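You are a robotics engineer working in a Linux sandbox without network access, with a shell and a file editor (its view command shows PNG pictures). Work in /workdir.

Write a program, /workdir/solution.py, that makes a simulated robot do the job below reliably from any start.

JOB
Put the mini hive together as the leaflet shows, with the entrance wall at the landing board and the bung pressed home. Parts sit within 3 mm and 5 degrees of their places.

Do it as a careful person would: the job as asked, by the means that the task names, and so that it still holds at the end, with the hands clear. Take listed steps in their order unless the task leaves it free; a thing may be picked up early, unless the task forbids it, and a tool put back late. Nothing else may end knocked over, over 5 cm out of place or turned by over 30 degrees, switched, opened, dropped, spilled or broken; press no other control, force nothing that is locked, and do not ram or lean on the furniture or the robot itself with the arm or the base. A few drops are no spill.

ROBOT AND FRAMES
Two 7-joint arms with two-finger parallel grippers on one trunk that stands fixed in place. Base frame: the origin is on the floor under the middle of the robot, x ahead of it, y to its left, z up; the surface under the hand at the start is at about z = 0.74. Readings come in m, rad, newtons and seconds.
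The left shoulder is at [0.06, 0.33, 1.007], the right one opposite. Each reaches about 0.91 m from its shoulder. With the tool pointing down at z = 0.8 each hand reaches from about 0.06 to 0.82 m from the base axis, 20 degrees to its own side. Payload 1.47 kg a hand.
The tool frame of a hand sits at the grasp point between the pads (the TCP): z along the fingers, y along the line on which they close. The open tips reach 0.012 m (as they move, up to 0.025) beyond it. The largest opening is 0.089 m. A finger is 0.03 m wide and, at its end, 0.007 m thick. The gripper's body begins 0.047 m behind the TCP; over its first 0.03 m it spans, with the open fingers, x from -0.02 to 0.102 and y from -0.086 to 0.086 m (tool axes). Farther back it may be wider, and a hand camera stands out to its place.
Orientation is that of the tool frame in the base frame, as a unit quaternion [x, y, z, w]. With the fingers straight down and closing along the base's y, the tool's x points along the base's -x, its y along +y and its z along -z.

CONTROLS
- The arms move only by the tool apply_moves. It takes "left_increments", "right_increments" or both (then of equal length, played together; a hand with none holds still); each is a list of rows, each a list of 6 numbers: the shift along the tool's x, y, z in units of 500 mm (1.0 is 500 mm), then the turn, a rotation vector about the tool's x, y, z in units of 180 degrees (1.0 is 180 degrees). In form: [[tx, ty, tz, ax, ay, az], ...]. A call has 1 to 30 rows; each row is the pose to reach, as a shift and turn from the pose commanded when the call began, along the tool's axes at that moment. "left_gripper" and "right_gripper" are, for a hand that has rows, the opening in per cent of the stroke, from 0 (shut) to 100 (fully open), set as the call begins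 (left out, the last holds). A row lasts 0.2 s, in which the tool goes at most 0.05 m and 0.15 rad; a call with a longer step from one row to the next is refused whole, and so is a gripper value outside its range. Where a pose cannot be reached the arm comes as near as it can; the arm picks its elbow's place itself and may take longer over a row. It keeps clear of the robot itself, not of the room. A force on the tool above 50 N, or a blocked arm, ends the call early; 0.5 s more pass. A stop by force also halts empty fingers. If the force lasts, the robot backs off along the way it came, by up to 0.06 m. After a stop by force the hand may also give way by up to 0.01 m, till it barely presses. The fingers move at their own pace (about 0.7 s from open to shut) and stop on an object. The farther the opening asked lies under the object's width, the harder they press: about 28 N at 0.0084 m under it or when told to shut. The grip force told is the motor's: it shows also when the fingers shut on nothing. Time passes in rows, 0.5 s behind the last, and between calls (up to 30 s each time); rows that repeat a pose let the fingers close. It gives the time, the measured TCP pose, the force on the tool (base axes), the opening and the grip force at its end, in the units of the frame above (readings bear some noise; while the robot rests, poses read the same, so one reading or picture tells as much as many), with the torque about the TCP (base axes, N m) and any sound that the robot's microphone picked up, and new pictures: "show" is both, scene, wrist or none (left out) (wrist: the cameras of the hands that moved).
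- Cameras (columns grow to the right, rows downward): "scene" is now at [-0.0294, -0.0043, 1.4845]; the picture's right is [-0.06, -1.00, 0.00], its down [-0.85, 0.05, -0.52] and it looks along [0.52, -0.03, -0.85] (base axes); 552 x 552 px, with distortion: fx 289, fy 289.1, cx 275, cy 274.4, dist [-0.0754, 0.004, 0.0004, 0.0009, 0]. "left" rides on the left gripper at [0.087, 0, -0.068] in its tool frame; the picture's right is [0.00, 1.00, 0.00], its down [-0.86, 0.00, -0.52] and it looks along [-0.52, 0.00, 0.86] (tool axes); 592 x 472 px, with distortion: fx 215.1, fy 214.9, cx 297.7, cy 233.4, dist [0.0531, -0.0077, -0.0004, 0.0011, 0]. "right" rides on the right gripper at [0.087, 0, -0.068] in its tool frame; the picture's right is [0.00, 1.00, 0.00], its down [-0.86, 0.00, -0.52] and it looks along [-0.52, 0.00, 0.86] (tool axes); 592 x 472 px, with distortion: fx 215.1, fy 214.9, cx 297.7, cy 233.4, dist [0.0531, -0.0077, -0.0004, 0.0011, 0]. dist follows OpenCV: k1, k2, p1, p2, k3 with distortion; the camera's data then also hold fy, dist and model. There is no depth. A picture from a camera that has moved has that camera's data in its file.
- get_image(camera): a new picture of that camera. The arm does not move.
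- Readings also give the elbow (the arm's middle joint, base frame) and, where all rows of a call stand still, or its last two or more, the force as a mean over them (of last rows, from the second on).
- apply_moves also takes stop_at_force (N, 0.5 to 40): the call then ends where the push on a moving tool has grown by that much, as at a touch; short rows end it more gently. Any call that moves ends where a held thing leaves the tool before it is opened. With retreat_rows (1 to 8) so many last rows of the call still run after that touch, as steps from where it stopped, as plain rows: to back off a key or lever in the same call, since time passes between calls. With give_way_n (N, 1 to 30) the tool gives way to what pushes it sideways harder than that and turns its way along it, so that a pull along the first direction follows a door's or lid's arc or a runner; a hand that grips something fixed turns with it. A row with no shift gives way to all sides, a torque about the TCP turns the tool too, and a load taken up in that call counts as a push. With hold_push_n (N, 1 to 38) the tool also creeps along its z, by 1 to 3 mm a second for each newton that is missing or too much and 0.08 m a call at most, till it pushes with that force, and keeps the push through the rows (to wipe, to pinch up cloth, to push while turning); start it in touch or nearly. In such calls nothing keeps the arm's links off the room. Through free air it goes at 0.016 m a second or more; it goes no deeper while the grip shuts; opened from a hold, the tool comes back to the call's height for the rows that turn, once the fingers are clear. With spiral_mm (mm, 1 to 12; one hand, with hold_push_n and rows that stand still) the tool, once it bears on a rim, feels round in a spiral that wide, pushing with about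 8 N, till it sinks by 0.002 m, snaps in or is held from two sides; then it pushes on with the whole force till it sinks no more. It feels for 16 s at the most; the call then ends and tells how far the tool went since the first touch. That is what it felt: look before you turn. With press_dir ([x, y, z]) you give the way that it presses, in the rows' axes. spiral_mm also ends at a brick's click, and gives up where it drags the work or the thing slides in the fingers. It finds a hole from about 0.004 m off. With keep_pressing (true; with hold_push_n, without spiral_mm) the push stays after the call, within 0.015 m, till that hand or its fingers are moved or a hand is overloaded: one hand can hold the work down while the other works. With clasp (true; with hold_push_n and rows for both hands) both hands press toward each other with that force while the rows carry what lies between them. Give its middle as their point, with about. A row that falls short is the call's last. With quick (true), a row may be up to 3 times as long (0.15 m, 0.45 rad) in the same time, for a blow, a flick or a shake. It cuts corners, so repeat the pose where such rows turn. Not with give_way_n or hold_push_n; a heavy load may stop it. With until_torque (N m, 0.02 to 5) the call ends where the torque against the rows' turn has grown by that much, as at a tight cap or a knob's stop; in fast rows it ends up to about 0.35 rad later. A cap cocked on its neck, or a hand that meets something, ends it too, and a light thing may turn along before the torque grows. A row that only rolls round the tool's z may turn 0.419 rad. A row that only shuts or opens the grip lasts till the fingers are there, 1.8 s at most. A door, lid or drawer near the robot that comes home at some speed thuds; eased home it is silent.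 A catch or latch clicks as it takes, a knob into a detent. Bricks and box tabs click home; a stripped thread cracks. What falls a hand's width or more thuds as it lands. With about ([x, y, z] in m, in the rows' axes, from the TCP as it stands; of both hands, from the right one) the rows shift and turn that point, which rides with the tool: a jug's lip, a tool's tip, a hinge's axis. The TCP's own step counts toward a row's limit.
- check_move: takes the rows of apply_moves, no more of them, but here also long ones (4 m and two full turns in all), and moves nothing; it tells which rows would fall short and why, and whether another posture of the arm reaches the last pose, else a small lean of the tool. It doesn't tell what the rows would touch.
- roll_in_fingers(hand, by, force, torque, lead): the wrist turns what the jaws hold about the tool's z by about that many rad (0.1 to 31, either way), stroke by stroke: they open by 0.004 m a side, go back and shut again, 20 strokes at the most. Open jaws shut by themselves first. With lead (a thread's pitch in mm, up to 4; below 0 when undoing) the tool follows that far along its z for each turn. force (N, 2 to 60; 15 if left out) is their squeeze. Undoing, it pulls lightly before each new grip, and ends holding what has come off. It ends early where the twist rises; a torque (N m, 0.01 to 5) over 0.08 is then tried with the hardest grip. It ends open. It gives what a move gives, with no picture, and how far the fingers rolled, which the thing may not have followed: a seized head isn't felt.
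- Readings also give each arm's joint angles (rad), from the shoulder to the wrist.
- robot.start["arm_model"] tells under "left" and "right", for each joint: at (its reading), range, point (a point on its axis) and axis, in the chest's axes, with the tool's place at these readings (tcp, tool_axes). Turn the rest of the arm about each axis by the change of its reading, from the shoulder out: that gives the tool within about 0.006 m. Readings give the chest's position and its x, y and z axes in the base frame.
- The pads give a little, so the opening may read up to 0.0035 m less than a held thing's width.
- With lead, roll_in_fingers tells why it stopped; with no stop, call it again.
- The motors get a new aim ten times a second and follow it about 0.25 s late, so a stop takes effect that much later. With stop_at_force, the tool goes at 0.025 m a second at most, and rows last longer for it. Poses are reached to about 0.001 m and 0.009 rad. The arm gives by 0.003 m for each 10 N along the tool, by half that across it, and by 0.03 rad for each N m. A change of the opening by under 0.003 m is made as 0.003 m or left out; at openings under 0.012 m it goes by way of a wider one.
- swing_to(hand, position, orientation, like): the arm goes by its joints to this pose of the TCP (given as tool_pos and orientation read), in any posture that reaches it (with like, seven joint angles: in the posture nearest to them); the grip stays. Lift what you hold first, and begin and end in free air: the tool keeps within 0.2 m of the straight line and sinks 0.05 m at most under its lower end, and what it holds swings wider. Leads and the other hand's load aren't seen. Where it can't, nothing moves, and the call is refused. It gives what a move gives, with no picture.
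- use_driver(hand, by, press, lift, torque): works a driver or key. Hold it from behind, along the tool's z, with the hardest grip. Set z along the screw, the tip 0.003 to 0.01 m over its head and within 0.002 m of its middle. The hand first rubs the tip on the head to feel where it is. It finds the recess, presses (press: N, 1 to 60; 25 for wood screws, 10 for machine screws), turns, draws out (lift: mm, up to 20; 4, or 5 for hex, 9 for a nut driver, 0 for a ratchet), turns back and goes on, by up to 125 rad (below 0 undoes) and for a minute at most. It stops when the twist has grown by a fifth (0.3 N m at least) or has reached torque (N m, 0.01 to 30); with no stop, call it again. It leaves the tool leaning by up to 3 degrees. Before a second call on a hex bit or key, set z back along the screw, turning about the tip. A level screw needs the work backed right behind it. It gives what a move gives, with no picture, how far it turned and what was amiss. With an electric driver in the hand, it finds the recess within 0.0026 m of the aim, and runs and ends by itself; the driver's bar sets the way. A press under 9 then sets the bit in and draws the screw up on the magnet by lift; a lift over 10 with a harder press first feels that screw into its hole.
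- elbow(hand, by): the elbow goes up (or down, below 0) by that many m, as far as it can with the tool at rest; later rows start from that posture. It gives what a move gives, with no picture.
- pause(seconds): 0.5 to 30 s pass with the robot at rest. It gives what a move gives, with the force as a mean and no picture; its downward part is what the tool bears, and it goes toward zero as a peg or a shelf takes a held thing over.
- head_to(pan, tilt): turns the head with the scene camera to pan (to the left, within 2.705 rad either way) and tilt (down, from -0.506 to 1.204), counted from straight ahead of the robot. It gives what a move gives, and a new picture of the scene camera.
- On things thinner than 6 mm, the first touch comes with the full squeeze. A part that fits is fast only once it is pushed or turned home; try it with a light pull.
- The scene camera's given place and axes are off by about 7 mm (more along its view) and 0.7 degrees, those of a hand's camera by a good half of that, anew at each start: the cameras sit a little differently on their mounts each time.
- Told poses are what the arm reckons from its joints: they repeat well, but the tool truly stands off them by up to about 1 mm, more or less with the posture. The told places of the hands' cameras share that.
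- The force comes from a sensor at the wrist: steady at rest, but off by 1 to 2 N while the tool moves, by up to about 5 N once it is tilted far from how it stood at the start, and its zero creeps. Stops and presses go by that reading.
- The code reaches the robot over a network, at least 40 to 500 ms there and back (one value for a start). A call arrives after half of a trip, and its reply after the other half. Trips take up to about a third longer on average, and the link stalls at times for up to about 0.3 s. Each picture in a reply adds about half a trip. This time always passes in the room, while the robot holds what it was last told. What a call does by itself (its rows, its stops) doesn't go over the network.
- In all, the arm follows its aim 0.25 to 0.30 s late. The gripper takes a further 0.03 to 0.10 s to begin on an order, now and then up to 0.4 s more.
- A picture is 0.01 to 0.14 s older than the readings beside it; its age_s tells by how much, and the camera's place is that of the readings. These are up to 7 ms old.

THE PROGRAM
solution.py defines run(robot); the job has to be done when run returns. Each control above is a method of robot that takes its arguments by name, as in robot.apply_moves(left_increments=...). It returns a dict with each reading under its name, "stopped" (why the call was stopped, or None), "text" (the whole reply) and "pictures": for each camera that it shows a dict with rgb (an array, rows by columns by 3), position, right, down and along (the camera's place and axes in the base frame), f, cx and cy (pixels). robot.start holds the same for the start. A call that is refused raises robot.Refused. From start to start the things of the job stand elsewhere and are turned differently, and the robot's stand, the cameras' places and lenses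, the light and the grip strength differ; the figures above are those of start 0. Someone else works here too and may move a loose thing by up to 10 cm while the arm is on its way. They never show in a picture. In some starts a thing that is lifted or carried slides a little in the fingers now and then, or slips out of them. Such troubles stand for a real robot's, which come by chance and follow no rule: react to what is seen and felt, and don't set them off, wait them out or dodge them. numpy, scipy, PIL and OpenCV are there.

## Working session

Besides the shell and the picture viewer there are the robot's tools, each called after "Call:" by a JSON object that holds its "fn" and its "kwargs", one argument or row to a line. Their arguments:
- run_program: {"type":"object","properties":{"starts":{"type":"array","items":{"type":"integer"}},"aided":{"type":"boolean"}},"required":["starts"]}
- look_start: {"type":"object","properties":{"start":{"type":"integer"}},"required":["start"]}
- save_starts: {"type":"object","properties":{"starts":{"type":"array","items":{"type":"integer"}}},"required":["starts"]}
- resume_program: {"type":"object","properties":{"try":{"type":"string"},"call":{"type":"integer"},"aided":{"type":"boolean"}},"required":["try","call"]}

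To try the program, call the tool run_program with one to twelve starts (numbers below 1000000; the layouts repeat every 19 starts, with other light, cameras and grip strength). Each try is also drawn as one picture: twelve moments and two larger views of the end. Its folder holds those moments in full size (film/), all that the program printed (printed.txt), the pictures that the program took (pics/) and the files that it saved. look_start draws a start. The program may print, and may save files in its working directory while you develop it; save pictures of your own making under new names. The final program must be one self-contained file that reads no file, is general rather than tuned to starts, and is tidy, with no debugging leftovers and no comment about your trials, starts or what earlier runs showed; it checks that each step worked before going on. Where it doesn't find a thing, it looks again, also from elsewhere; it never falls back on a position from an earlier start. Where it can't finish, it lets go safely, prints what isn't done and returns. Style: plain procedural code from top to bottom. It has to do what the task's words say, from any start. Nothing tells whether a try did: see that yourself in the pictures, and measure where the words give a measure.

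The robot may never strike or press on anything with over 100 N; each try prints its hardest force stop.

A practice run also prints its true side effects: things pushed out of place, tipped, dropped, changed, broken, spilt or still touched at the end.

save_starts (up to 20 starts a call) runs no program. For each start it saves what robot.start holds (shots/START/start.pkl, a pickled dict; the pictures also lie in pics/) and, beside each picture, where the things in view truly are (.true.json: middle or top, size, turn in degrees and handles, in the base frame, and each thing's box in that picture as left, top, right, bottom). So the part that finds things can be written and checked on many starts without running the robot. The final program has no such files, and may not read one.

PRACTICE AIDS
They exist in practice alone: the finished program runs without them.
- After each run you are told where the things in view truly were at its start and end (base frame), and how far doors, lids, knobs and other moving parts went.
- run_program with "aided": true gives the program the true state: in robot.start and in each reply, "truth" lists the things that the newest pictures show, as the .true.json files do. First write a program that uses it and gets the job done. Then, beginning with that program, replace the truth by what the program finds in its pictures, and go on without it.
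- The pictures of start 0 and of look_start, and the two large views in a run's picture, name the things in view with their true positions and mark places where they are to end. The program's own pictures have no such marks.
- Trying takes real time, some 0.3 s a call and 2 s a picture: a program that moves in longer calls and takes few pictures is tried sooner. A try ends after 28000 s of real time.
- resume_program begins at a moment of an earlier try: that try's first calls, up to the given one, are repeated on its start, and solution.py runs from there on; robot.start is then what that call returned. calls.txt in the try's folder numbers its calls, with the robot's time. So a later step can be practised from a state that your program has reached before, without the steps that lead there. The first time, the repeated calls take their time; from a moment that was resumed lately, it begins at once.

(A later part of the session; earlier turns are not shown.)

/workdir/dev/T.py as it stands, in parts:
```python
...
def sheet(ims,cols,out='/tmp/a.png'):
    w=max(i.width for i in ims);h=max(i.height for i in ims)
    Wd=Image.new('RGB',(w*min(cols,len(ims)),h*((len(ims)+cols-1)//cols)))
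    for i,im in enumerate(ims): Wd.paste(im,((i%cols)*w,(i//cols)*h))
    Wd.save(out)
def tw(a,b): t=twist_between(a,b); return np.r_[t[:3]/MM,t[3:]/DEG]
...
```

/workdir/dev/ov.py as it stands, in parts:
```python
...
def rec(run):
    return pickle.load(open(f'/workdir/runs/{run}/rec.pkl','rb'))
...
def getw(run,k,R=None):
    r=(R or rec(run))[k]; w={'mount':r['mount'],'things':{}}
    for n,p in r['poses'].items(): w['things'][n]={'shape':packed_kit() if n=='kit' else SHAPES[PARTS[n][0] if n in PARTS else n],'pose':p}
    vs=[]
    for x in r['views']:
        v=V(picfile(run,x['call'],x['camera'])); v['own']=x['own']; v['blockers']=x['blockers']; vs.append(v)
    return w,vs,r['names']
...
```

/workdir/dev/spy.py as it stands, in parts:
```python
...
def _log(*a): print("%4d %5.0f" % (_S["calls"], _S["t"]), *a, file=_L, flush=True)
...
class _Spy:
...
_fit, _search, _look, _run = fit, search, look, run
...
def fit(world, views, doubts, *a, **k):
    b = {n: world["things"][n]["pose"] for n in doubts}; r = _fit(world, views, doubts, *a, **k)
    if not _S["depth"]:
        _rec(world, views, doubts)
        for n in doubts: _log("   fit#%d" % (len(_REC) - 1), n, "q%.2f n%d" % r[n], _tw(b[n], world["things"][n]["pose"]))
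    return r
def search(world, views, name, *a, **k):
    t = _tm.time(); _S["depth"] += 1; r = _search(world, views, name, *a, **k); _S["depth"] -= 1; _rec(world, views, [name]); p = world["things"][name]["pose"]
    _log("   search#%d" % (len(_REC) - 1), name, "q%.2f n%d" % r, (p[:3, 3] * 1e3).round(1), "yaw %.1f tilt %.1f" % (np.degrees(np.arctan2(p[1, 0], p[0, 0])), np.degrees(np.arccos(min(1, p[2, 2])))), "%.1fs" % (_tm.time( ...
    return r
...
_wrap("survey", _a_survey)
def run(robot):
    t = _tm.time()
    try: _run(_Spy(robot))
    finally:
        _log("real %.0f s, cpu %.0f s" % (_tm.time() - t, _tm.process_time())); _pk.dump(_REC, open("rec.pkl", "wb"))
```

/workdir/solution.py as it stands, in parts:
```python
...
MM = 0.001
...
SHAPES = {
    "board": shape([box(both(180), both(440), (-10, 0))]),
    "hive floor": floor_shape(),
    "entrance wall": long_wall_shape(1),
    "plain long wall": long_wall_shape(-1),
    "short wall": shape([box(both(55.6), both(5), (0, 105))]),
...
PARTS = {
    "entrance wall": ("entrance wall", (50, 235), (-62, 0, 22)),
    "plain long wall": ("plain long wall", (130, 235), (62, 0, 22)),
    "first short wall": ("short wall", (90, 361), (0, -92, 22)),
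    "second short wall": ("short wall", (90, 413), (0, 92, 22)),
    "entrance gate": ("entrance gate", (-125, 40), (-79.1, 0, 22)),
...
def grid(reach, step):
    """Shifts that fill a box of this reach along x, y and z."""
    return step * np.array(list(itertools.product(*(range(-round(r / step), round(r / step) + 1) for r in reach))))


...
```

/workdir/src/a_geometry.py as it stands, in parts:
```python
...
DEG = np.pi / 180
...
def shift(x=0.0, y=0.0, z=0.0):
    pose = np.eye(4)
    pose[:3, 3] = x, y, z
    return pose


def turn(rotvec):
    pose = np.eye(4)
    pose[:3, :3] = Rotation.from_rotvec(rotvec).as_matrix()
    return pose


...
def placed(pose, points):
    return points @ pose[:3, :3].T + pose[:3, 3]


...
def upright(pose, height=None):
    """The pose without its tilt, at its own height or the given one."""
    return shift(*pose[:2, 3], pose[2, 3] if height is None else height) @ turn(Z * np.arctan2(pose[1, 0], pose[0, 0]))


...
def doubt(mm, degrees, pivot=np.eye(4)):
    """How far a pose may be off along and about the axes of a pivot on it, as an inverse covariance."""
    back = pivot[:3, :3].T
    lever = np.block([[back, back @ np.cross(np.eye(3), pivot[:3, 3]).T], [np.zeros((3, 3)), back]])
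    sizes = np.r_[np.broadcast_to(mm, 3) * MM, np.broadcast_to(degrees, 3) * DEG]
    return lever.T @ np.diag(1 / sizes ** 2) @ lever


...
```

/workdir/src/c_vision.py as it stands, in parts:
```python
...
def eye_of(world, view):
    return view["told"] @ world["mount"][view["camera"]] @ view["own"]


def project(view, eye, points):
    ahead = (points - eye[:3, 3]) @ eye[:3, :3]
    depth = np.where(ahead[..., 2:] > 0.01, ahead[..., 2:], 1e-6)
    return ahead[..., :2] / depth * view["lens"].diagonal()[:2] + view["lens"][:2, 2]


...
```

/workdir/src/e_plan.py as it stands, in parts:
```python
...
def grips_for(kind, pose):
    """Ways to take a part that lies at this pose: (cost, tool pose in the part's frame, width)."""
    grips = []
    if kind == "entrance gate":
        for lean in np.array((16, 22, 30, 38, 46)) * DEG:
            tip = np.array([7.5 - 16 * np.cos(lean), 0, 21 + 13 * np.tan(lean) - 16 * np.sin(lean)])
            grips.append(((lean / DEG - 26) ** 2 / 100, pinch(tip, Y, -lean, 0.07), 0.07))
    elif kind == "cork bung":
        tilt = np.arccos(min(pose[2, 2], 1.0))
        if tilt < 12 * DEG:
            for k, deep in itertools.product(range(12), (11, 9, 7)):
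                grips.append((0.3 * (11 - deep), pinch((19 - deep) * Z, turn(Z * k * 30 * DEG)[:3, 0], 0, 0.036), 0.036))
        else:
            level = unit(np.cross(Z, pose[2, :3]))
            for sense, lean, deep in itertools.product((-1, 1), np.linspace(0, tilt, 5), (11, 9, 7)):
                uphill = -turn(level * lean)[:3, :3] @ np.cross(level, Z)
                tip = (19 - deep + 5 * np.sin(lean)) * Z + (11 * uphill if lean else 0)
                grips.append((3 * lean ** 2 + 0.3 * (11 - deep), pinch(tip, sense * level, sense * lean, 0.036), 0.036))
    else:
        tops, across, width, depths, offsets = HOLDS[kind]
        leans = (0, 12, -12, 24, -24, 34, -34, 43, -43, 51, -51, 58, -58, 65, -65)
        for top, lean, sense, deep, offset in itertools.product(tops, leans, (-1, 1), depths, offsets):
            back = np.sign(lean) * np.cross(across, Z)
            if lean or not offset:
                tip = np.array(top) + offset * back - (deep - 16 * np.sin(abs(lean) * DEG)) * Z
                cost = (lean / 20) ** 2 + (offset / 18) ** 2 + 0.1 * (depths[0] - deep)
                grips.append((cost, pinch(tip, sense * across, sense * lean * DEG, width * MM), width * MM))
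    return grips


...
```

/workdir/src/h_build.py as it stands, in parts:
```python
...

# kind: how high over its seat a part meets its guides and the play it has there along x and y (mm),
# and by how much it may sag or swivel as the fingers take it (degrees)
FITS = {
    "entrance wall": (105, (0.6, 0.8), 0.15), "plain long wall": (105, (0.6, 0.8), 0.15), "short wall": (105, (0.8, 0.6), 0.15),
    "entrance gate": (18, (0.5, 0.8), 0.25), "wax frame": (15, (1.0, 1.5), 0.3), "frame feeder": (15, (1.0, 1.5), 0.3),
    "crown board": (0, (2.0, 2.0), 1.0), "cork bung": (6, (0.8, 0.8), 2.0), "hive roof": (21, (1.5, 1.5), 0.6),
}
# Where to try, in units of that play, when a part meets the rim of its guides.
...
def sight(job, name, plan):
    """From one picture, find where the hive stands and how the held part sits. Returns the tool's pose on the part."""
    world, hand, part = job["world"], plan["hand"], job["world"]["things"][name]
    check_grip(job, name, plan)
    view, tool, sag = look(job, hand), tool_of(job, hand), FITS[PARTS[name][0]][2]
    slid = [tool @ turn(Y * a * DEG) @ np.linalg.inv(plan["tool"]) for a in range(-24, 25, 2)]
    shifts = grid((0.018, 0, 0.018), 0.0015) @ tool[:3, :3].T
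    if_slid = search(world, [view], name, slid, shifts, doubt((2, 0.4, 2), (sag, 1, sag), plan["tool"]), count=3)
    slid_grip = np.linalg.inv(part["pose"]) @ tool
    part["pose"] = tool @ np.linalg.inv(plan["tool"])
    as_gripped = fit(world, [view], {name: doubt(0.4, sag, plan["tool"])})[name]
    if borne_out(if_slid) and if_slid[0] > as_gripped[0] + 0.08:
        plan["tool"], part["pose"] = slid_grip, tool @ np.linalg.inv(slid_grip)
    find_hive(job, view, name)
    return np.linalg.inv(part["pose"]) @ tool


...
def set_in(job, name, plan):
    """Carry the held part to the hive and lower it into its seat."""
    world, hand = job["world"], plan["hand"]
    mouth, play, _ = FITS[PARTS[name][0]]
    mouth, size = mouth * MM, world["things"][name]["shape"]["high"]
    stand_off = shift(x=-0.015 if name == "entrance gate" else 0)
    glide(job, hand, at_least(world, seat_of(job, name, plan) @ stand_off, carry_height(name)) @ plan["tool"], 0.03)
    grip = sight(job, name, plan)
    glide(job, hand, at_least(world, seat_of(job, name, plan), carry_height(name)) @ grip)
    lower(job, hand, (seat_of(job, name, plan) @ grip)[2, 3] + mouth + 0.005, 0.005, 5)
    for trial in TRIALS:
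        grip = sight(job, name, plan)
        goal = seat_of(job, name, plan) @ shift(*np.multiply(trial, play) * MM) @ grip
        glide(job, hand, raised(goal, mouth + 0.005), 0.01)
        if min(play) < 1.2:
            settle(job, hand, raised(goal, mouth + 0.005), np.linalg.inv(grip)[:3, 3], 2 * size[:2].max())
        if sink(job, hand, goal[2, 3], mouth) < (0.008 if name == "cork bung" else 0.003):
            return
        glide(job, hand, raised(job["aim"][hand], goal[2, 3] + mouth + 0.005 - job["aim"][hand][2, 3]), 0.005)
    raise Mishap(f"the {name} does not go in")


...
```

View /tmp/a.png

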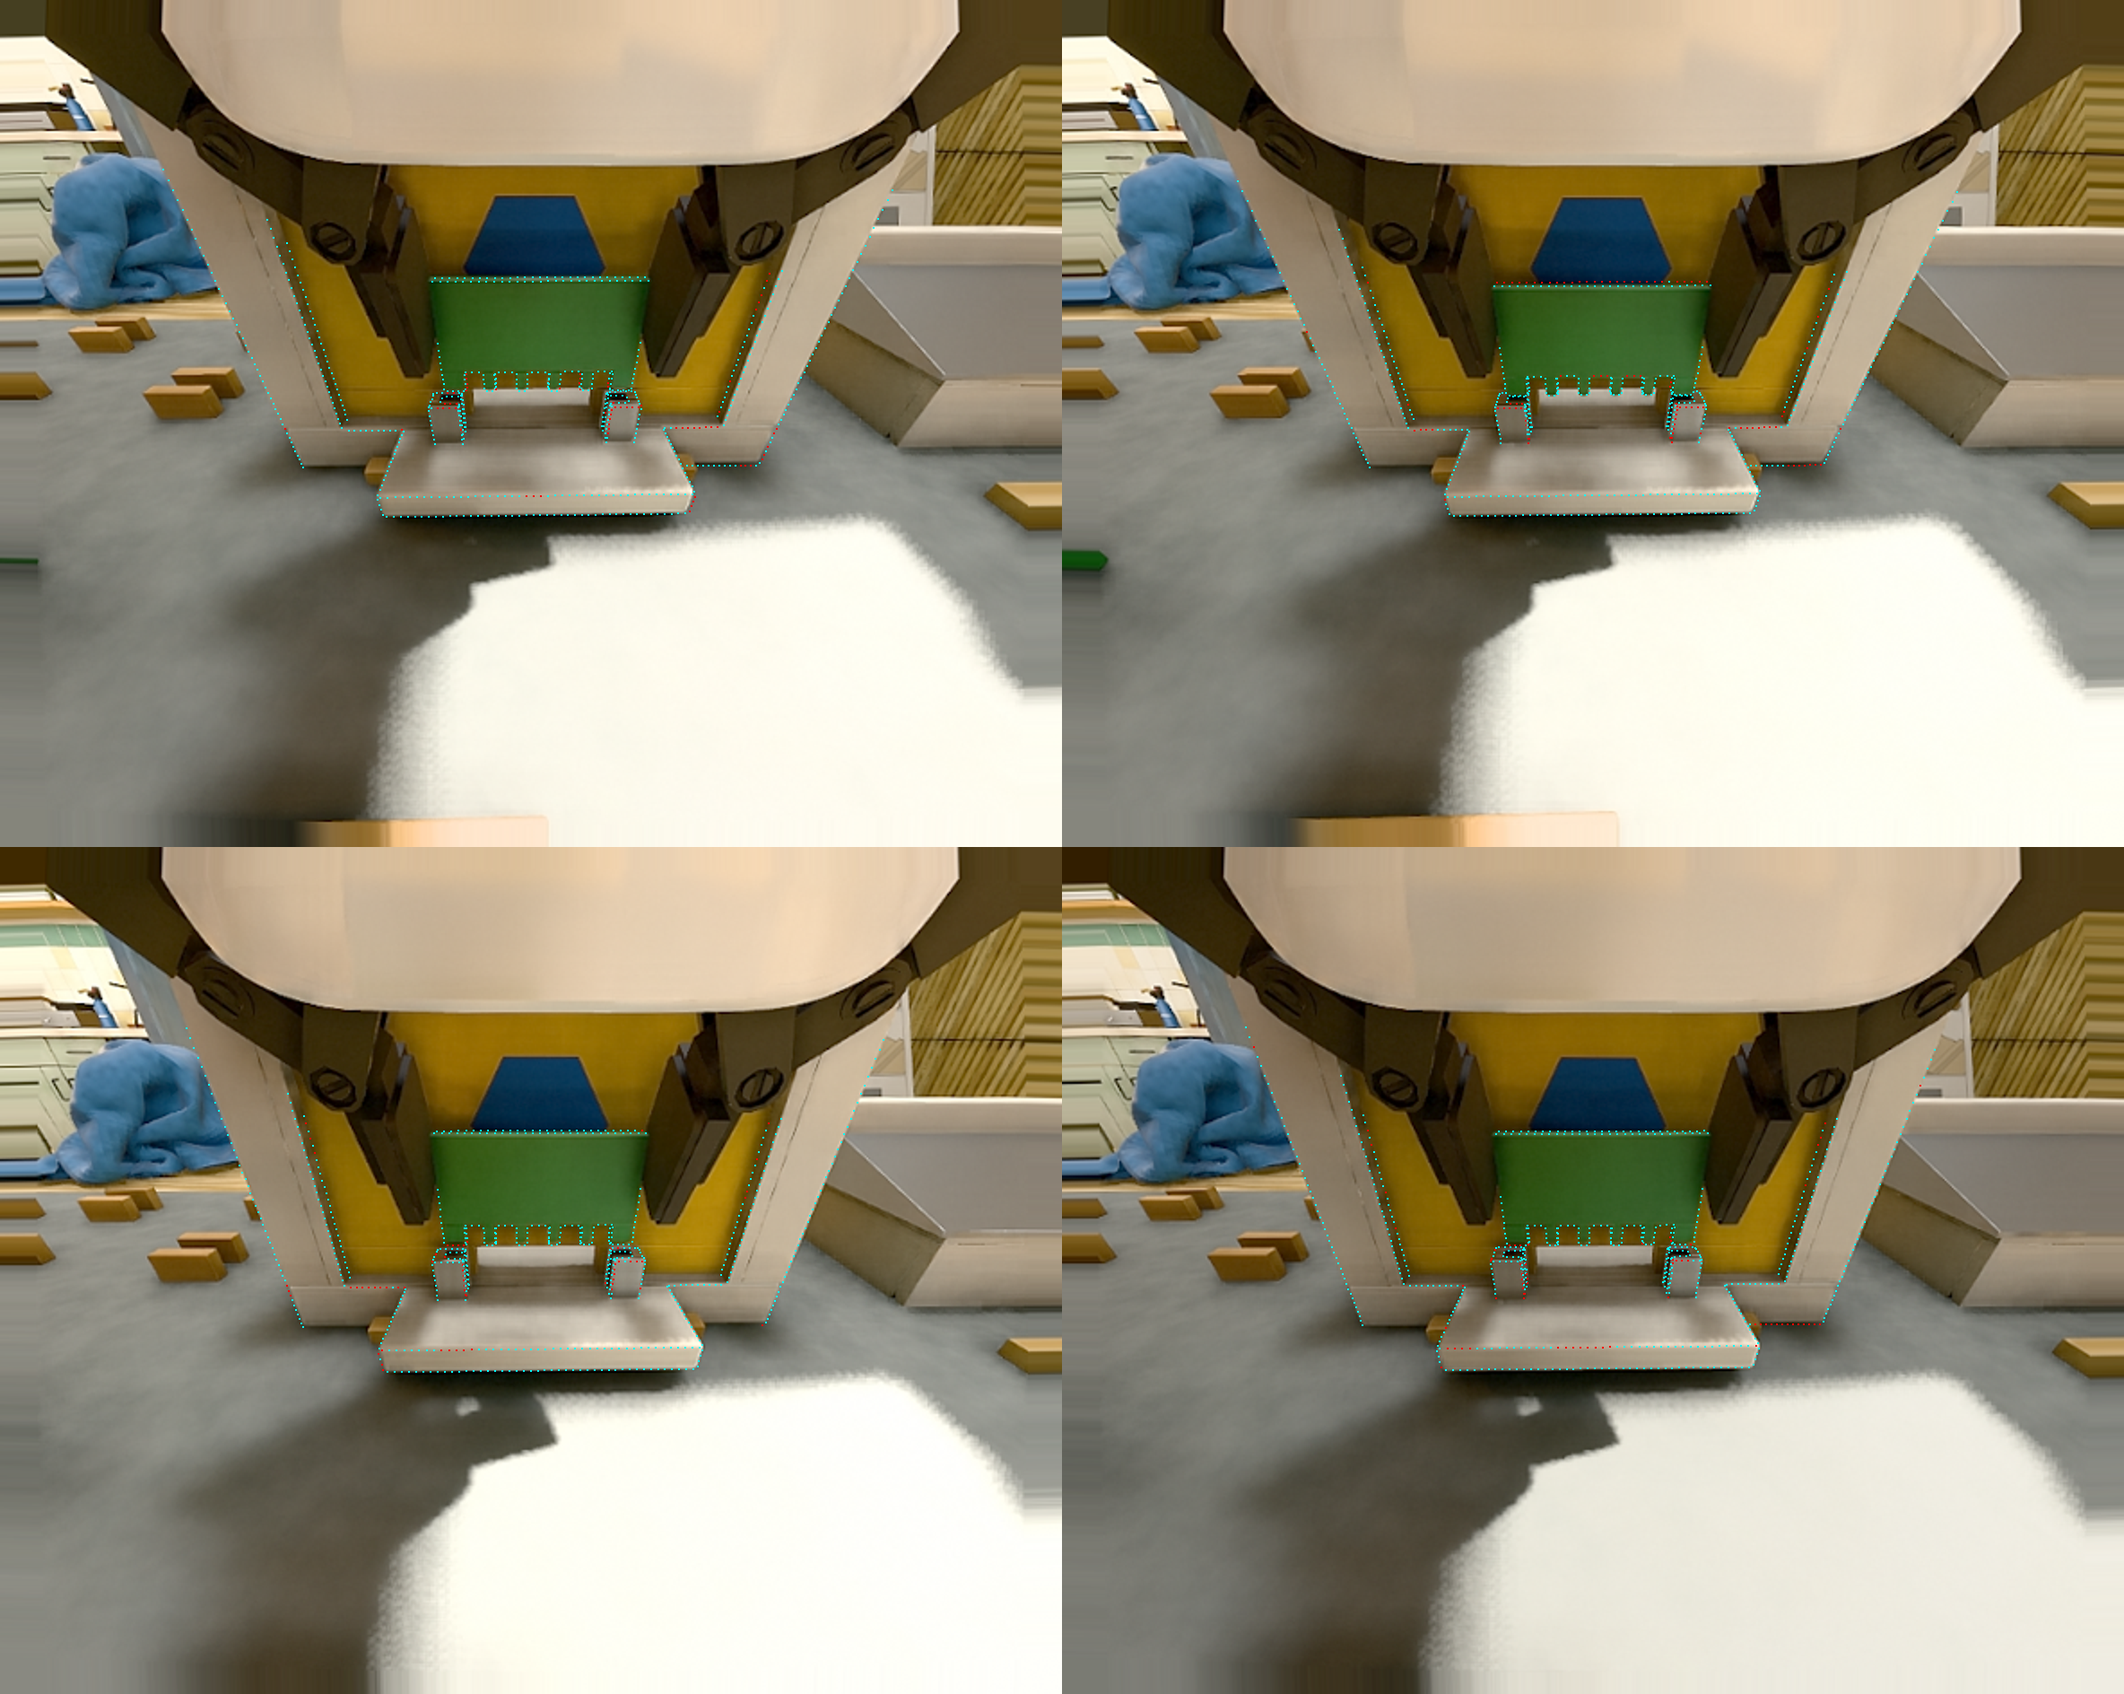

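```bash
cd /workdir/dev; sed -n 103,200p ../runs/012_start14/log.txt | grep -v -E "search#|fit#" | cut -c1-150
```

```text
 125   207 PLAN entrance gate left cost 1.7 lean 30 x [-0.9 -0.  -0.5] tcp [-16.   0.  36.]
 131   218    lower free left -0.2 step 5 F [0.0, -0.2, -0.2] M [0.03, -0.01, 0.03]
 132   220    fingers 0.0 -> 70.0 F [0.1, -0.1, -0.2]
 136   224    off seat [-14.7 1.0 39.4 | 0.11 5.77 0.14] SLID [4.0 -0.2 0.8 | -0.01 -5.68 0.01]
 138   226    lower free left 0.2 step 5 F [0.3, -0.2, -0.3] M [0.04, 0.02, 0.03]
 139   226    off seat [-0.5 -0.3 23.4 | -0.16 0.05 -0.31] 
 149   239    lower free left 0.4 step 1 F [2.3, -0.6, 1.3] M [0.0, -0.08, 0.19]
 150   241    lower TOUCH left 12.6 step 1 F [2.1, -0.6, 0.9] M [0.11, 0.0, 0.08]
 151   243    lower TOUCH left 12.4 step 1 F [1.5, -0.5, 0.5] M [0.07, 0.0, 0.07]
 152   245    lower TOUCH left 12.4 step 1 F [1.3, -0.6, 0.5] M [0.08, 0.01, 0.06]
 154   246    off seat [0.3 -0.4 23.4 | 0.06 -0.04 0.01] 
 158   252    lower free left -0.1 step 1 F [1.2, -0.2, 0.0] M [0.03, -0.04, 0.08]
 159   254    lower TOUCH left 12.5 step 1 F [1.6, -0.2, 0.7] M [0.09, -0.03, 0.09]
 160   256    lower TOUCH left 12.0 step 1 F [3.3, -0.8, 0.4] M [0.0, -0.02, 0.04]
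 161   258    lower TOUCH left 12.0 step 1 F [4.1, -1.8, -0.2] M [0.03, -0.05, 0.34]
 163   259    off seat [-0.7 -0.1 22.9 | 0.09 0.13 -0.21] 
 166   264    lower free left 0.5 step 1 F [0.1, -0.4, 0.8] M [0.05, -0.03, 0.16]
 167   266    lower TOUCH left 13.7 step 1 F [1.0, -0.9, 0.6] M [0.03, -0.01, 0.29]
 168   268    lower TOUCH left 13.6 step 1 F [0.9, -0.9, 0.6] M [0.03, 0.0, 0.31]
 169   270    lower TOUCH left 13.6 step 1 F [1.4, -1.1, 0.5] M [0.04, -0.02, 0.27]
 171   271    off seat [-0.7 0.6 22.9 | 0.13 0.12 -0.17] 
 175   276    lower TOUCH left 6.1 step 1 F [0.4, -0.3, -0.1] M [0.06, -0.01, 0.06]
 177   277    off seat [-0.6 -0.4 23.4 | 0.12 -0.02 -0.23] 
 181   283    lower free left 0.6 step 1 F [0.1, -0.4, 0.5] M [0.06, 0.01, 0.14]
 182   286    lower TOUCH left 14.1 step 1 F [0.9, -0.8, 0.6] M [0.02, 0.01, 0.23]
 183   287    lower TOUCH left 14.1 step 1 F [0.7, -0.9, 0.6] M [0.02, 0.0, 0.26]
 184   289    lower TOUCH left 14.0 step 1 F [1.0, -0.7, 0.5] M [0.02, -0.02, 0.22]
 186   290    off seat [-0.2 0.6 22.9 | 0.14 0.14 -0.17] 
 196   302    lower TOUCH left 6.3 step 1 F [0.0, 0.2, -0.2] M [0.05, 0.0, 0.04]
 198   302    off seat [0.6 -0.5 23.8 | 0.11 0.00 -0.00] 
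 203   309    lower free left 1.3 step 1 F [0.9, -2.7, 0.1] M [0.01, -0.05, 0.04]
 204   312    lower TOUCH left 13.7 step 1 F [0.8, -1.4, 0.6] M [-0.01, -0.01, -0.02]
 205   313    lower TOUCH left 13.6 step 1 F [0.5, -1.1, 0.6] M [0.06, -0.02, 0.08]
 206   315    lower TOUCH left 13.5 step 1 F [0.8, -0.9, 0.2] M [0.06, -0.03, 0.06]
 208   316    off seat [-0.1 1.3 22.9 | 0.18 -0.01 -0.05] 
 214   324    lower TOUCH left 7.7 step 1 F [0.5, -0.3, 0.4] M [0.02, 0.0, 0.06]
 216   325    off seat [-1.0 -1.9 22.4 | 0.11 0.05 -0.05] 
 218   328    lower TOUCH left 6.7 step 1 F [0.1, 0.3, 0.0] M [0.04, 0.02, 0.04]
 220   329    off seat [0.5 -0.9 22.9 | 0.12 0.06 -0.01] 
 224   335    lower free left 0.8 step 1 F [2.8, -0.8, 0.9] M [-0.05, -0.11, 0.09]
 225   337    lower TOUCH left 13.7 step 1 F [1.8, -0.6, 0.9] M [0.06, -0.01, 0.02]
 226   339    lower TOUCH left 13.6 step 1 F [1.6, -0.3, 0.7] M [0.0, -0.01, -0.03]
 227   341    lower TOUCH left 13.3 step 1 F [1.5, -0.3, 0.9] M [0.05, 0.02, 0.07]
 229   342    off seat [-0.6 0.8 22.9 | 0.11 0.05 -0.21] 
 232   346    lower TOUCH left 7.1 step 1 F [0.4, -0.4, 0.3] M [0.05, 0.02, 0.04]
 234   347    off seat [1.0 -0.0 22.5 | 0.15 0.02 -0.20] 
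 240   355    lower free left 1.0 step 1 F [3.0, -0.4, 1.0] M [0.05, -0.1, 0.03]
 241   358    lower TOUCH left 14.6 step 1 F [1.6, -0.2, 0.8] M [0.06, 0.0, 0.07]
 242   359    lower TOUCH left 14.4 step 1 F [1.5, -0.3, 0.6] M [0.04, -0.02, 0.06]
 243   361    lower TOUCH left 14.3 step 1 F [1.4, -0.2, 0.7] M [0.02, -0.02, 0.03]
 245   362    off seat [-0.9 0.4 22.1 | 0.05 0.06 0.05] 
 251   370    lower TOUCH left 7.5 step 1 F [0.2, -0.2, 0.3] M [0.03, 0.0, 0.03]
```

```bash
cd /workdir/dev; cat > /tmp/g.py <<'E'
from ov import *
run='012_start14'; R=rec(run)
ims=[]
for k in (59,62,65,68):
    w,vs,names=getw(run,k,R); v=vs[0]
    im=(255*(v['image']/255)**0.7).astype(np.uint8)
    I=Image.fromarray(im).rotate(180).crop((200,130,400,300)).resize((1000,850),Image.BICUBIC); ims.append(I)
sheet(ims,2)
E
PYTHONPATH=. python3 /tmp/g.py
```

```text
Traceback (most recent call last):
  File "/tmp/g.py", line 1, in <module>
    from ov import *
  File "/workdir/dev/ov.py", line 1, in <module>
    from T import *
  File "/workdir/dev/T.py", line 3, in <module>
    exec(''.join(open(f).read() for f in sorted(glob.glob('/workdir/src/*.py'))))
    ~~~~^^^^^^^^^^^^^^^^^^^^^^^^^^^^^^^^^^^^^^^^^^^^^^^^^^^^^^^^^^^^^^^^^^^^^^^^^
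  File "<string>", line 11, in <module>
ModuleNotFoundError: No module named 'cv2'
```

View /tmp/a.png

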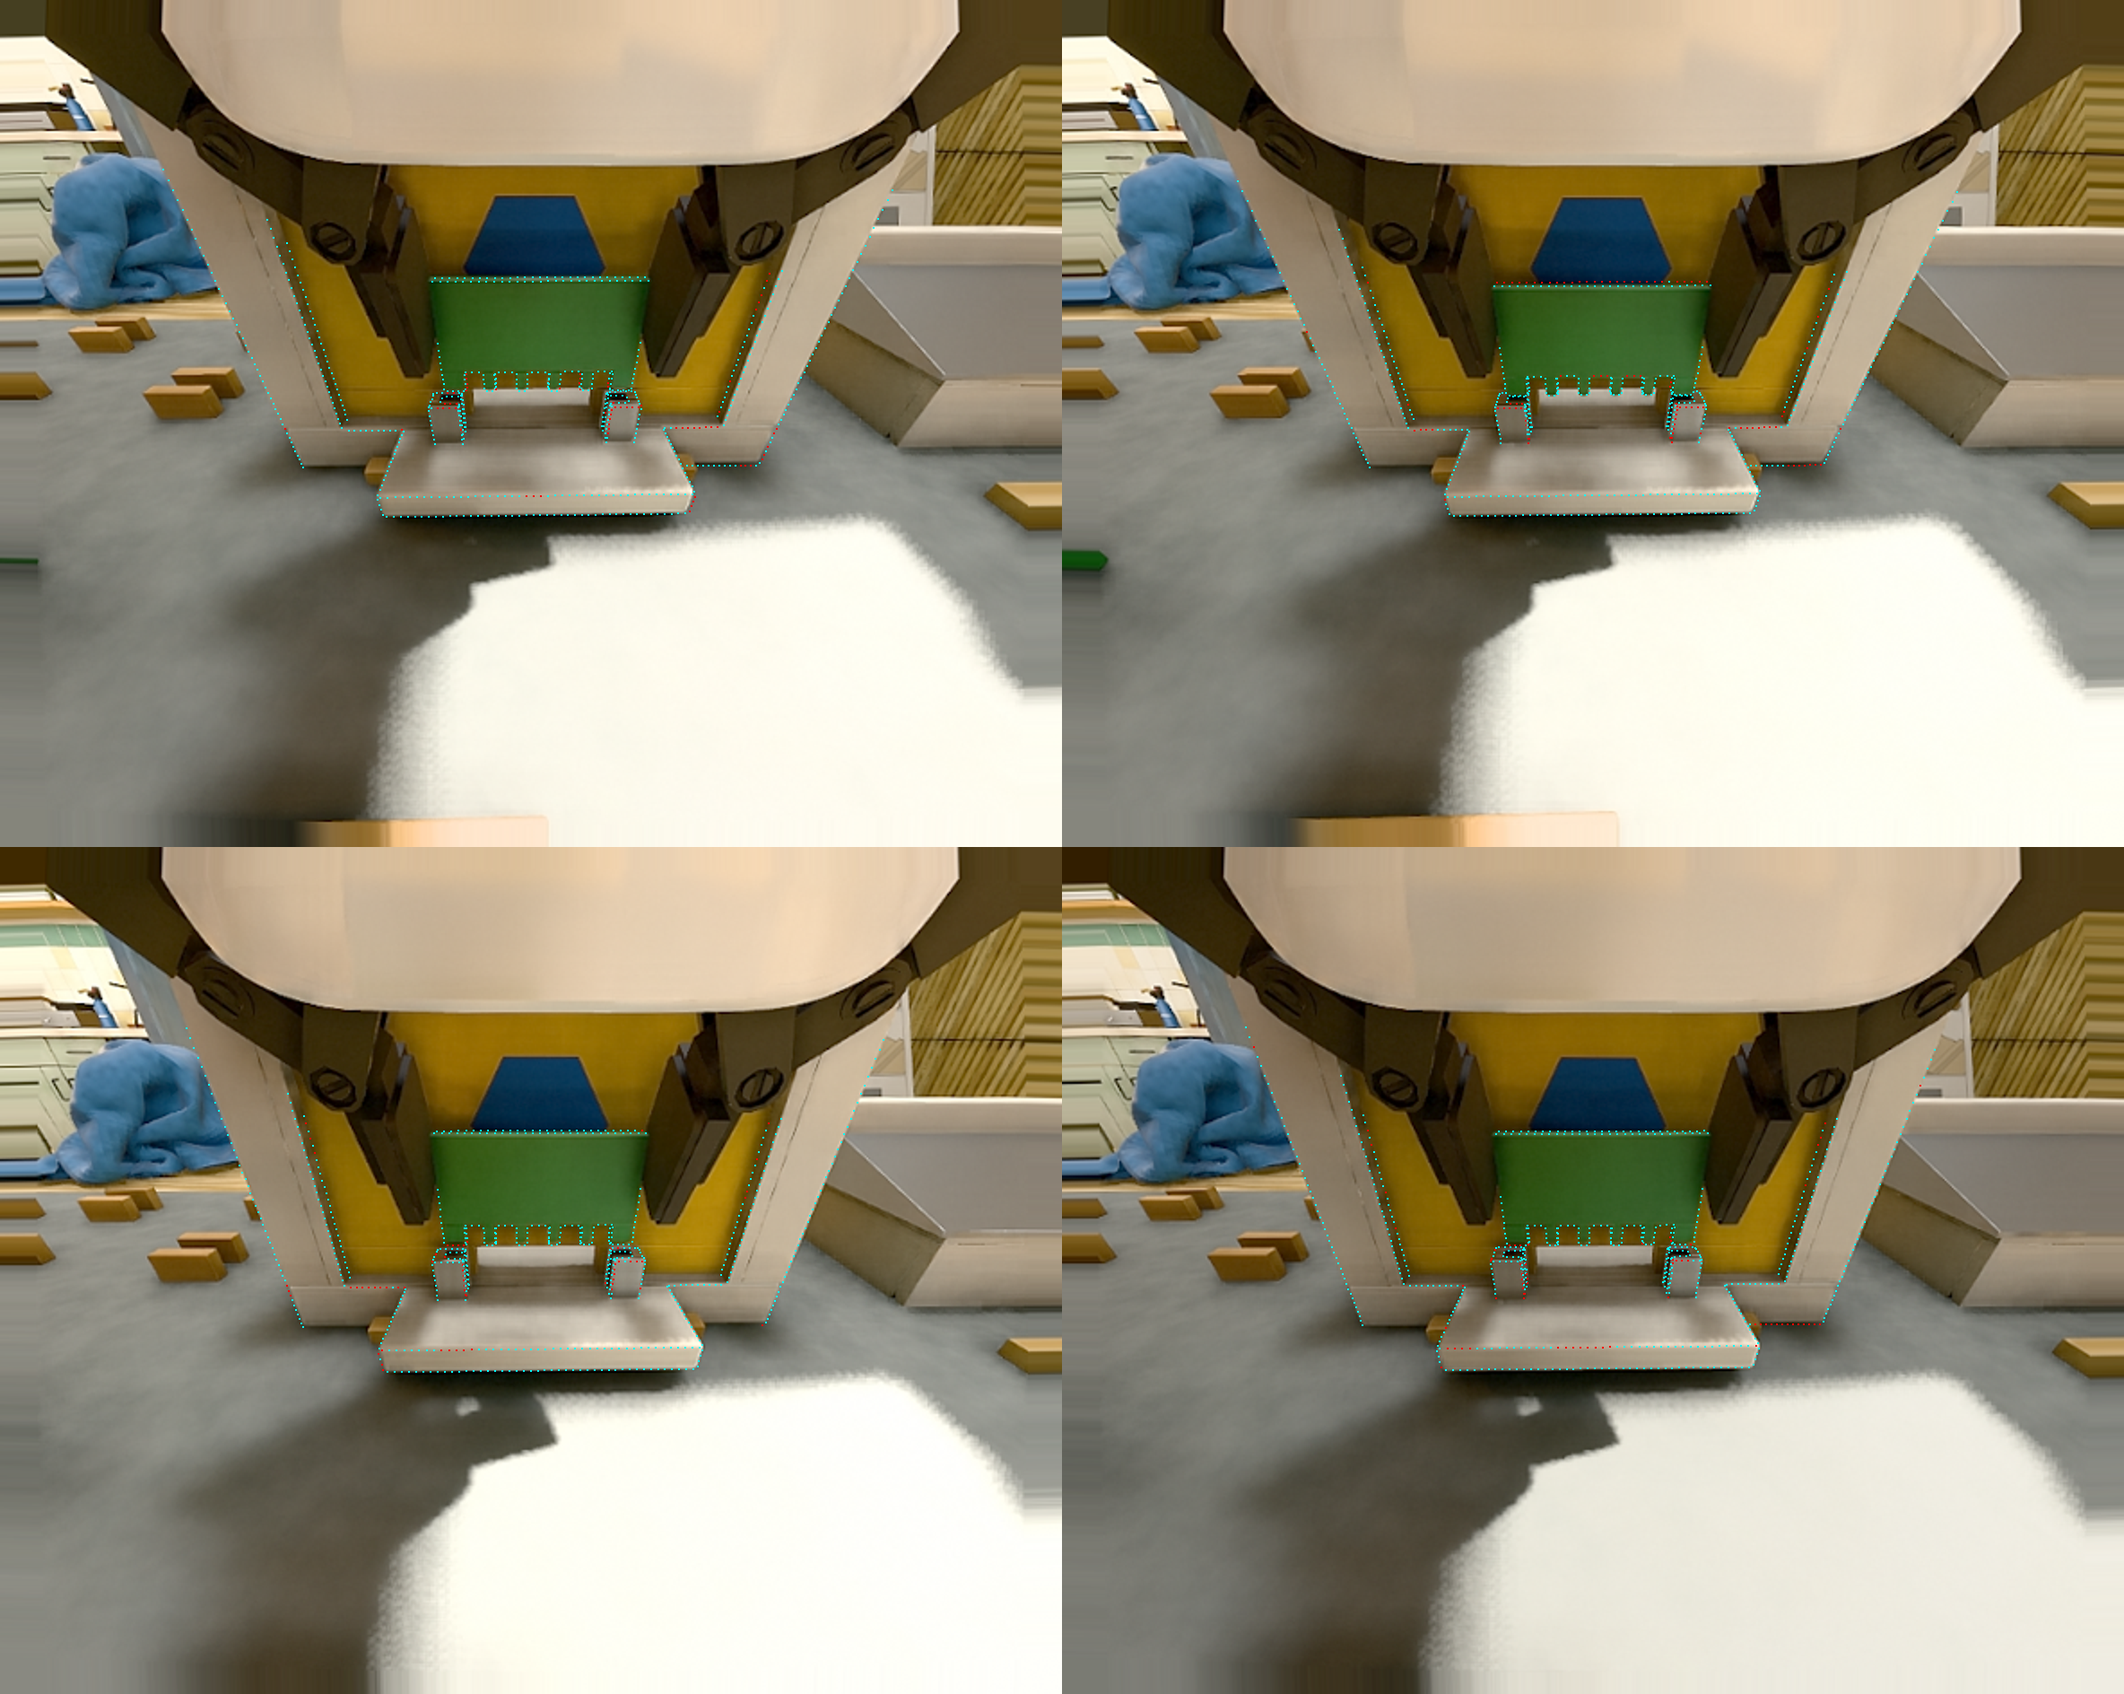

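```bash
cd /workdir/dev; cat > g1.py <<'E'
from ov import *
import copy
for run,ks in (('012_start14',(53,54,56,59,62,65,68,71)),('012_start2',(53,54,56,59,62,65,68,71,74))):
    R=rec(run); print(run)
    for k in ks:
        w,vs,names=getw(run,k,R); v=vs[0]
        if names!=['entrance gate']: print(k,names); continue
        g=w['things']['entrance gate']; p0=upright(g['pose']@shift(z=0.02))@shift(z=-0.02)
        out=[]
        for a in (-9,-6,-3,0,3,6,9):
            g['pose']=p0@shift(z=0.02)@turn(Y*a*DEG)@shift(z=-0.02)
            r=fit(w,[v],{'entrance gate':doubt(3,(1,0.02,1),shift(z=0.02))},(4,3,3))['entrance gate']; out.append(r[0])
        g['pose']=p0.copy(); r=fit(w,[v],{'entrance gate':doubt(3,(1,10,1),shift(z=0.02))},(5,4,3,3))['entrance gate']
        print(k,np.array(out),'free q%.2f'%r[0],tw(p0,g['pose']))
E
python3 g1.py
cat > g2.py <<'E'
from ov import *
ims=[]
for run,k in (('012_start14',54),('012_start14',56),('012_start14',59),('012_start2',54),('012_start2',56),('012_start2',62)):
    w,vs,names=getw(run,k); v=vs[0]
    p=project(v,eye_of(w,v),placed(w['things']['entrance gate']['pose'],np.array([0,0,0.015])))
    x,y=p.astype(int); im=(255*(v['image']/255)**0.7).astype(np.uint8)
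    ims.append(Image.fromarray(im).crop((x-85,y-60,x+85,y+60)).rotate(180).resize((595,420),Image.BICUBIC))
sheet(ims,3)
E
python3 g2.py
```

```text
012_start14
53 ['second short wall']
54 [0.55 0.33 0.78 0.74 0.68 0.73 0.67] free q0.79 [ 1.86 -0.1  -0.6  -0.03 -2.17  0.  ]
56 [0.78 0.77 0.76 0.78 0.82 0.82 0.76] free q0.82 [-1.9   0.05  0.1   0.01  4.62 -0.21]
59 [0.69 0.72 0.75 0.77 0.68 0.67 0.64] free q0.75 [ 1.23 -0.04  0.37 -0.24 -0.59 -0.07]
62 [0.66 0.72 0.77 0.77 0.69 0.64 0.62] free q0.77 [ 5.3   0.02 -0.16 -0.03 -1.31 -0.05]
65 [0.66 0.69 0.73 0.75 0.68 0.67 0.68] free q0.74 [-2.22 -0.07 -0.14 -0.02  0.9   0.03]
68 [0.65 0.71 0.74 0.74 0.68 0.67 0.66] free q0.74 [-0.15  0.04 -0.02  0.08 -0.09 -0.2 ]
71 [0.67 0.73 0.77 0.76 0.69 0.66 0.64] free q0.77 [ 0.66  0.03 -0.03  0.06 -0.96 -0.23]
012_start2
53 [0.52 0.65 0.68 0.72 0.57 0.66 0.63] free q0.72 [ 0.26 -0.14  0.86 -0.19 -1.15 -0.18]
54 [0.55 0.61 0.52 0.55 0.61 0.52 0.51] free q0.55 [-4.36 -0.   -0.13 -0.03  7.42  0.12]
56 [0.74 0.87 0.91 0.86 0.78 0.75 0.76] free q0.91 [ 0.01 -0.03  0.63 -0.14 -3.16  0.1 ]
59 [0.69 0.85 0.88 0.84 0.76 0.76 0.77] free q0.88 [-0.17  0.    0.62 -0.11 -2.88  0.06]
62 [0.71 0.83 0.89 0.74 0.77 0.76 0.79] free q0.76 [-0.54 -0.04 -1.05 -0.07  5.99 -0.06]
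65 [0.73 0.82 0.87 0.7  0.76 0.77 0.79] free q0.77 [-0.51 -0.03 -1.26 -0.02  6.87 -0.03]
68 [0.82 0.83 0.81 0.75 0.79 0.82 0.84] free q0.84 [-0.49 -0.01 -0.87 -0.04  9.58  0.04]
71 [0.83 0.86 0.82 0.79 0.81 0.82 0.81] free q0.83 [-1.04 -0.02 -0.78 -0.1   9.75 -0.45]
74 [0.83 0.84 0.83 0.77 0.83 0.86 0.87] free q0.87 [-0.61 -0.07 -0.78 -0.15  9.32  0.19]
```

View /tmp/a.png

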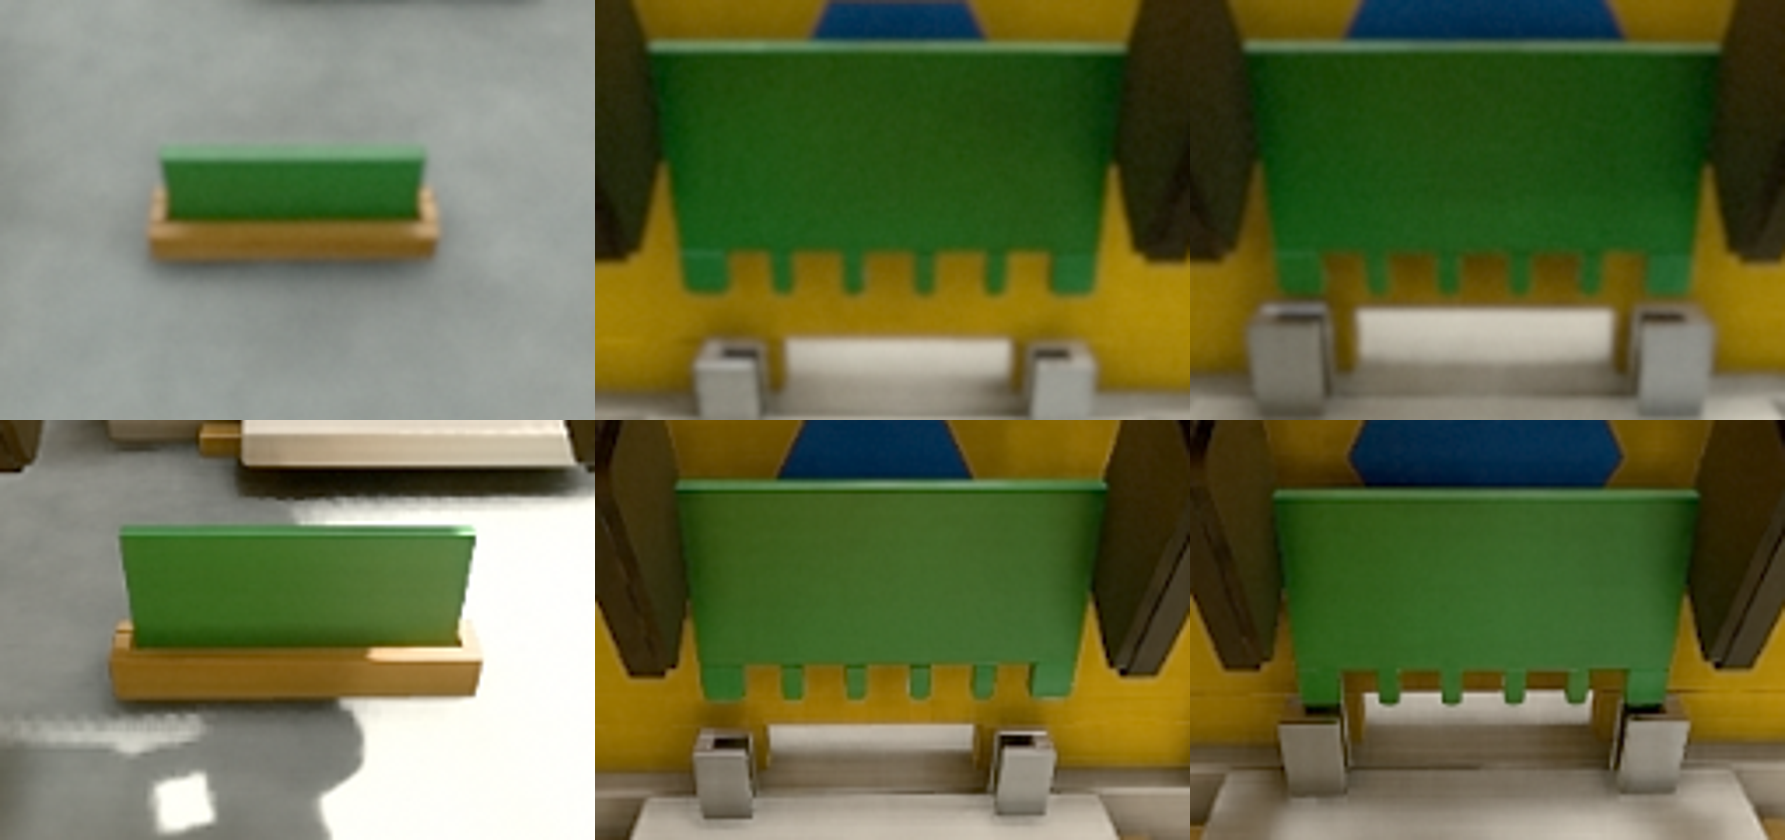

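```bash
cd /workdir; ls -l --time-style=full-iso runs/012_start2/{solution.py,log.txt,film.png} runs/012_start14/{solution.py,log.txt,film.png}; cat dev/build.sh
python3 - <<'E'
import re
p='/workdir/src/h_build.py'; s=open(p).read()
s=s.replace('''# kind: how high over its seat a part meets its guides and the play it has there along x and y (mm),
# and by how much it may sag or swivel as the fingers take it (degrees)
FITS = {
    "entrance wall": (105, (0.6, 0.8), 0.15), "plain long wall": (105, (0.6, 0.8), 0.15), "short wall": (105, (0.8, 0.6), 0.15),
    "entrance gate": (18, (0.5, 0.8), 0.25), "wax frame": (15, (1.0, 1.5), 0.3), "frame feeder": (15, (1.0, 1.5), 0.3),
    "crown board": (0, (2.0, 2.0), 1.0), "cork bung": (6, (0.8, 0.8), 2.0), "hive roof": (21, (1.5, 1.5), 0.6),
}''','''# kind: how high over its seat a part meets its guides, how low it has to be to count as in them and
# the play it has there along x and y (mm), and by how much it may sag or swivel in the grip (degrees)
FITS = {
    "entrance wall": (105, 3, (0.6, 0.8), 0.15),
    "plain long wall": (105, 3, (0.6, 0.8), 0.15),
    "short wall": (105, 3, (0.8, 0.6), 0.15),
    "entrance gate": (19, 12, (0.5, 0.8), 0.25),
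    "wax frame": (15, 3, (1.0, 1.5), 0.3),
    "frame feeder": (15, 3, (1.0, 1.5), 0.3),
    "crown board": (0, 3, (2.0, 2.0), 1.0),
    "cork bung": (6, 8, (0.8, 0.8), 2.0),
    "hive roof": (21, 5, (1.5, 1.5), 0.6),
}''')
s=s.replace('FITS[PARTS[name][0]][2]\n','FITS[PARTS[name][0]][3]\n')
s=s.replace('''    slid = [tool @ turn(Y * a * DEG) @ np.linalg.inv(plan["tool"]) for a in range(-24, 25, 2)]
    shifts = grid((0.018, 0, 0.018), 0.0015) @ tool[:3, :3].T
    if_slid = search(world, [view], name, slid, shifts, doubt((2, 0.4, 2), (sag, 1, sag), plan["tool"]), count=3)''',
'''    # The camera faces the gate squarely, so it cannot tell a swing of the gate from a shift.
    swings, swing = ((0,), sag) if name == "entrance gate" else (range(-24, 25, 2), 1)
    slid = [tool @ turn(Y * a * DEG) @ np.linalg.inv(plan["tool"]) for a in swings]
    shifts = grid((0.018, 0, 0.018), 0.0015) @ tool[:3, :3].T
    if_slid = search(world, [view], name, slid, shifts, doubt((2, 0.4, 2), (sag, swing, sag), plan["tool"]), count=3)''')
s=s.replace("mouth, play, _ = FITS[PARTS[name][0]]","mouth, caught, play, _ = FITS[PARTS[name][0]]")
s=s.replace('''< (0.008 if name == "cork bung" else 0.003):''','''< caught * MM:''')
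open(p,'w').write(s)
p='/workdir/src/e_plan.py'; s=open(p).read()
s=s.replace("21 + 13 * np.tan(lean)","24 + 13 * np.tan(lean)")
open(p,'w').write(s)
p='/workdir/dev/spy.py'; s=open(p).read()
s=s.replace('''def run(robot):
''','''_install, _survey = install, survey
_STATE = None
#STATE#
def install(job, name):
    if _STATE and name in _STATE["done"]: return True
    st = {k: v for k, v in job.items() if k not in ("robot", "reading", "world")}
    st["poses"] = {n: t["pose"] for n, t in job["world"]["things"].items()}; st["mount"] = job["world"]["mount"]; st["call"] = _S["calls"]
    st["start"] = {k: v for k, v in job["robot"].start.items() if k not in ("pictures", "truth")}
    _pk.dump(st, open("state_%d.pkl" % list(PARTS).index(name), "wb")); _log("==== STATE", list(PARTS).index(name), name)
    return _install(job, name)
def survey(job):
    if not _STATE: return _survey(job)
    job["world"]["things"] = {n: {"shape": SHAPES[PARTS[n][0] if n in PARTS else n], "pose": p} for n, p in _STATE["poses"].items()}
    job["world"]["mount"] = _STATE["mount"]; job["aim"] = _STATE["aim"]; job["parked"] = _STATE["parked"]; _S["calls"] = _STATE["call"]
def run(robot):
    spy = _Spy(robot)
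    if _STATE: spy.start = {**_STATE["start"], **robot.start}
''').replace("_run(_Spy(robot))","_run(spy)")
open(p,'w').write(s)
E
cat > dev/resume.py <<'E'
import sys,base64,pickle,subprocess
subprocess.run(['/workdir/dev/build.sh'])
raw=open(f'/workdir/runs/{sys.argv[1]}/state_{sys.argv[2]}.pkl','rb').read()
s=open('/workdir/solution.py').read().replace('#STATE#','import base64 as _b\n_STATE = _pk.loads(_b.b64decode(%r))'%base64.b64encode(raw))
open('/workdir/solution.py','w').write(s); print('call',pickle.loads(raw)['call'])
E
dev/build.sh; cd dev; python3 plantest.py 2 14 0 2>&1 | grep -i gate
```

```text
-rw-r--r-- 1 agent agent 1421492 1970-01-01 00:00:00.000000000 +0000 runs/012_start14/film.png
-rw-r--r-- 1 agent agent   15953 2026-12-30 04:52:25.382336691 +0000 runs/012_start14/log.txt
-rw-r--r-- 1 agent agent   62102 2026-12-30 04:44:32.472855680 +0000 runs/012_start14/solution.py
-rw-r--r-- 1 agent agent 1353592 1970-01-01 00:00:00.000000000 +0000 runs/012_start2/film.png
-rw-r--r-- 1 agent agent   15277 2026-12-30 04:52:22.266336830 +0000 runs/012_start2/log.txt
-rw-r--r-- 1 agent agent   62102 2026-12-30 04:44:32.370008830 +0000 runs/012_start2/solution.py
#!/bin/bash
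cd /workdir; cat src/*.py > solution.py; if [ "$1" != clean ] && [ -f dev/spy.py ]; then cat dev/spy.py >> solution.py; fi; python3 -c "import ast;ast.parse(open('solution.py').read())"
```

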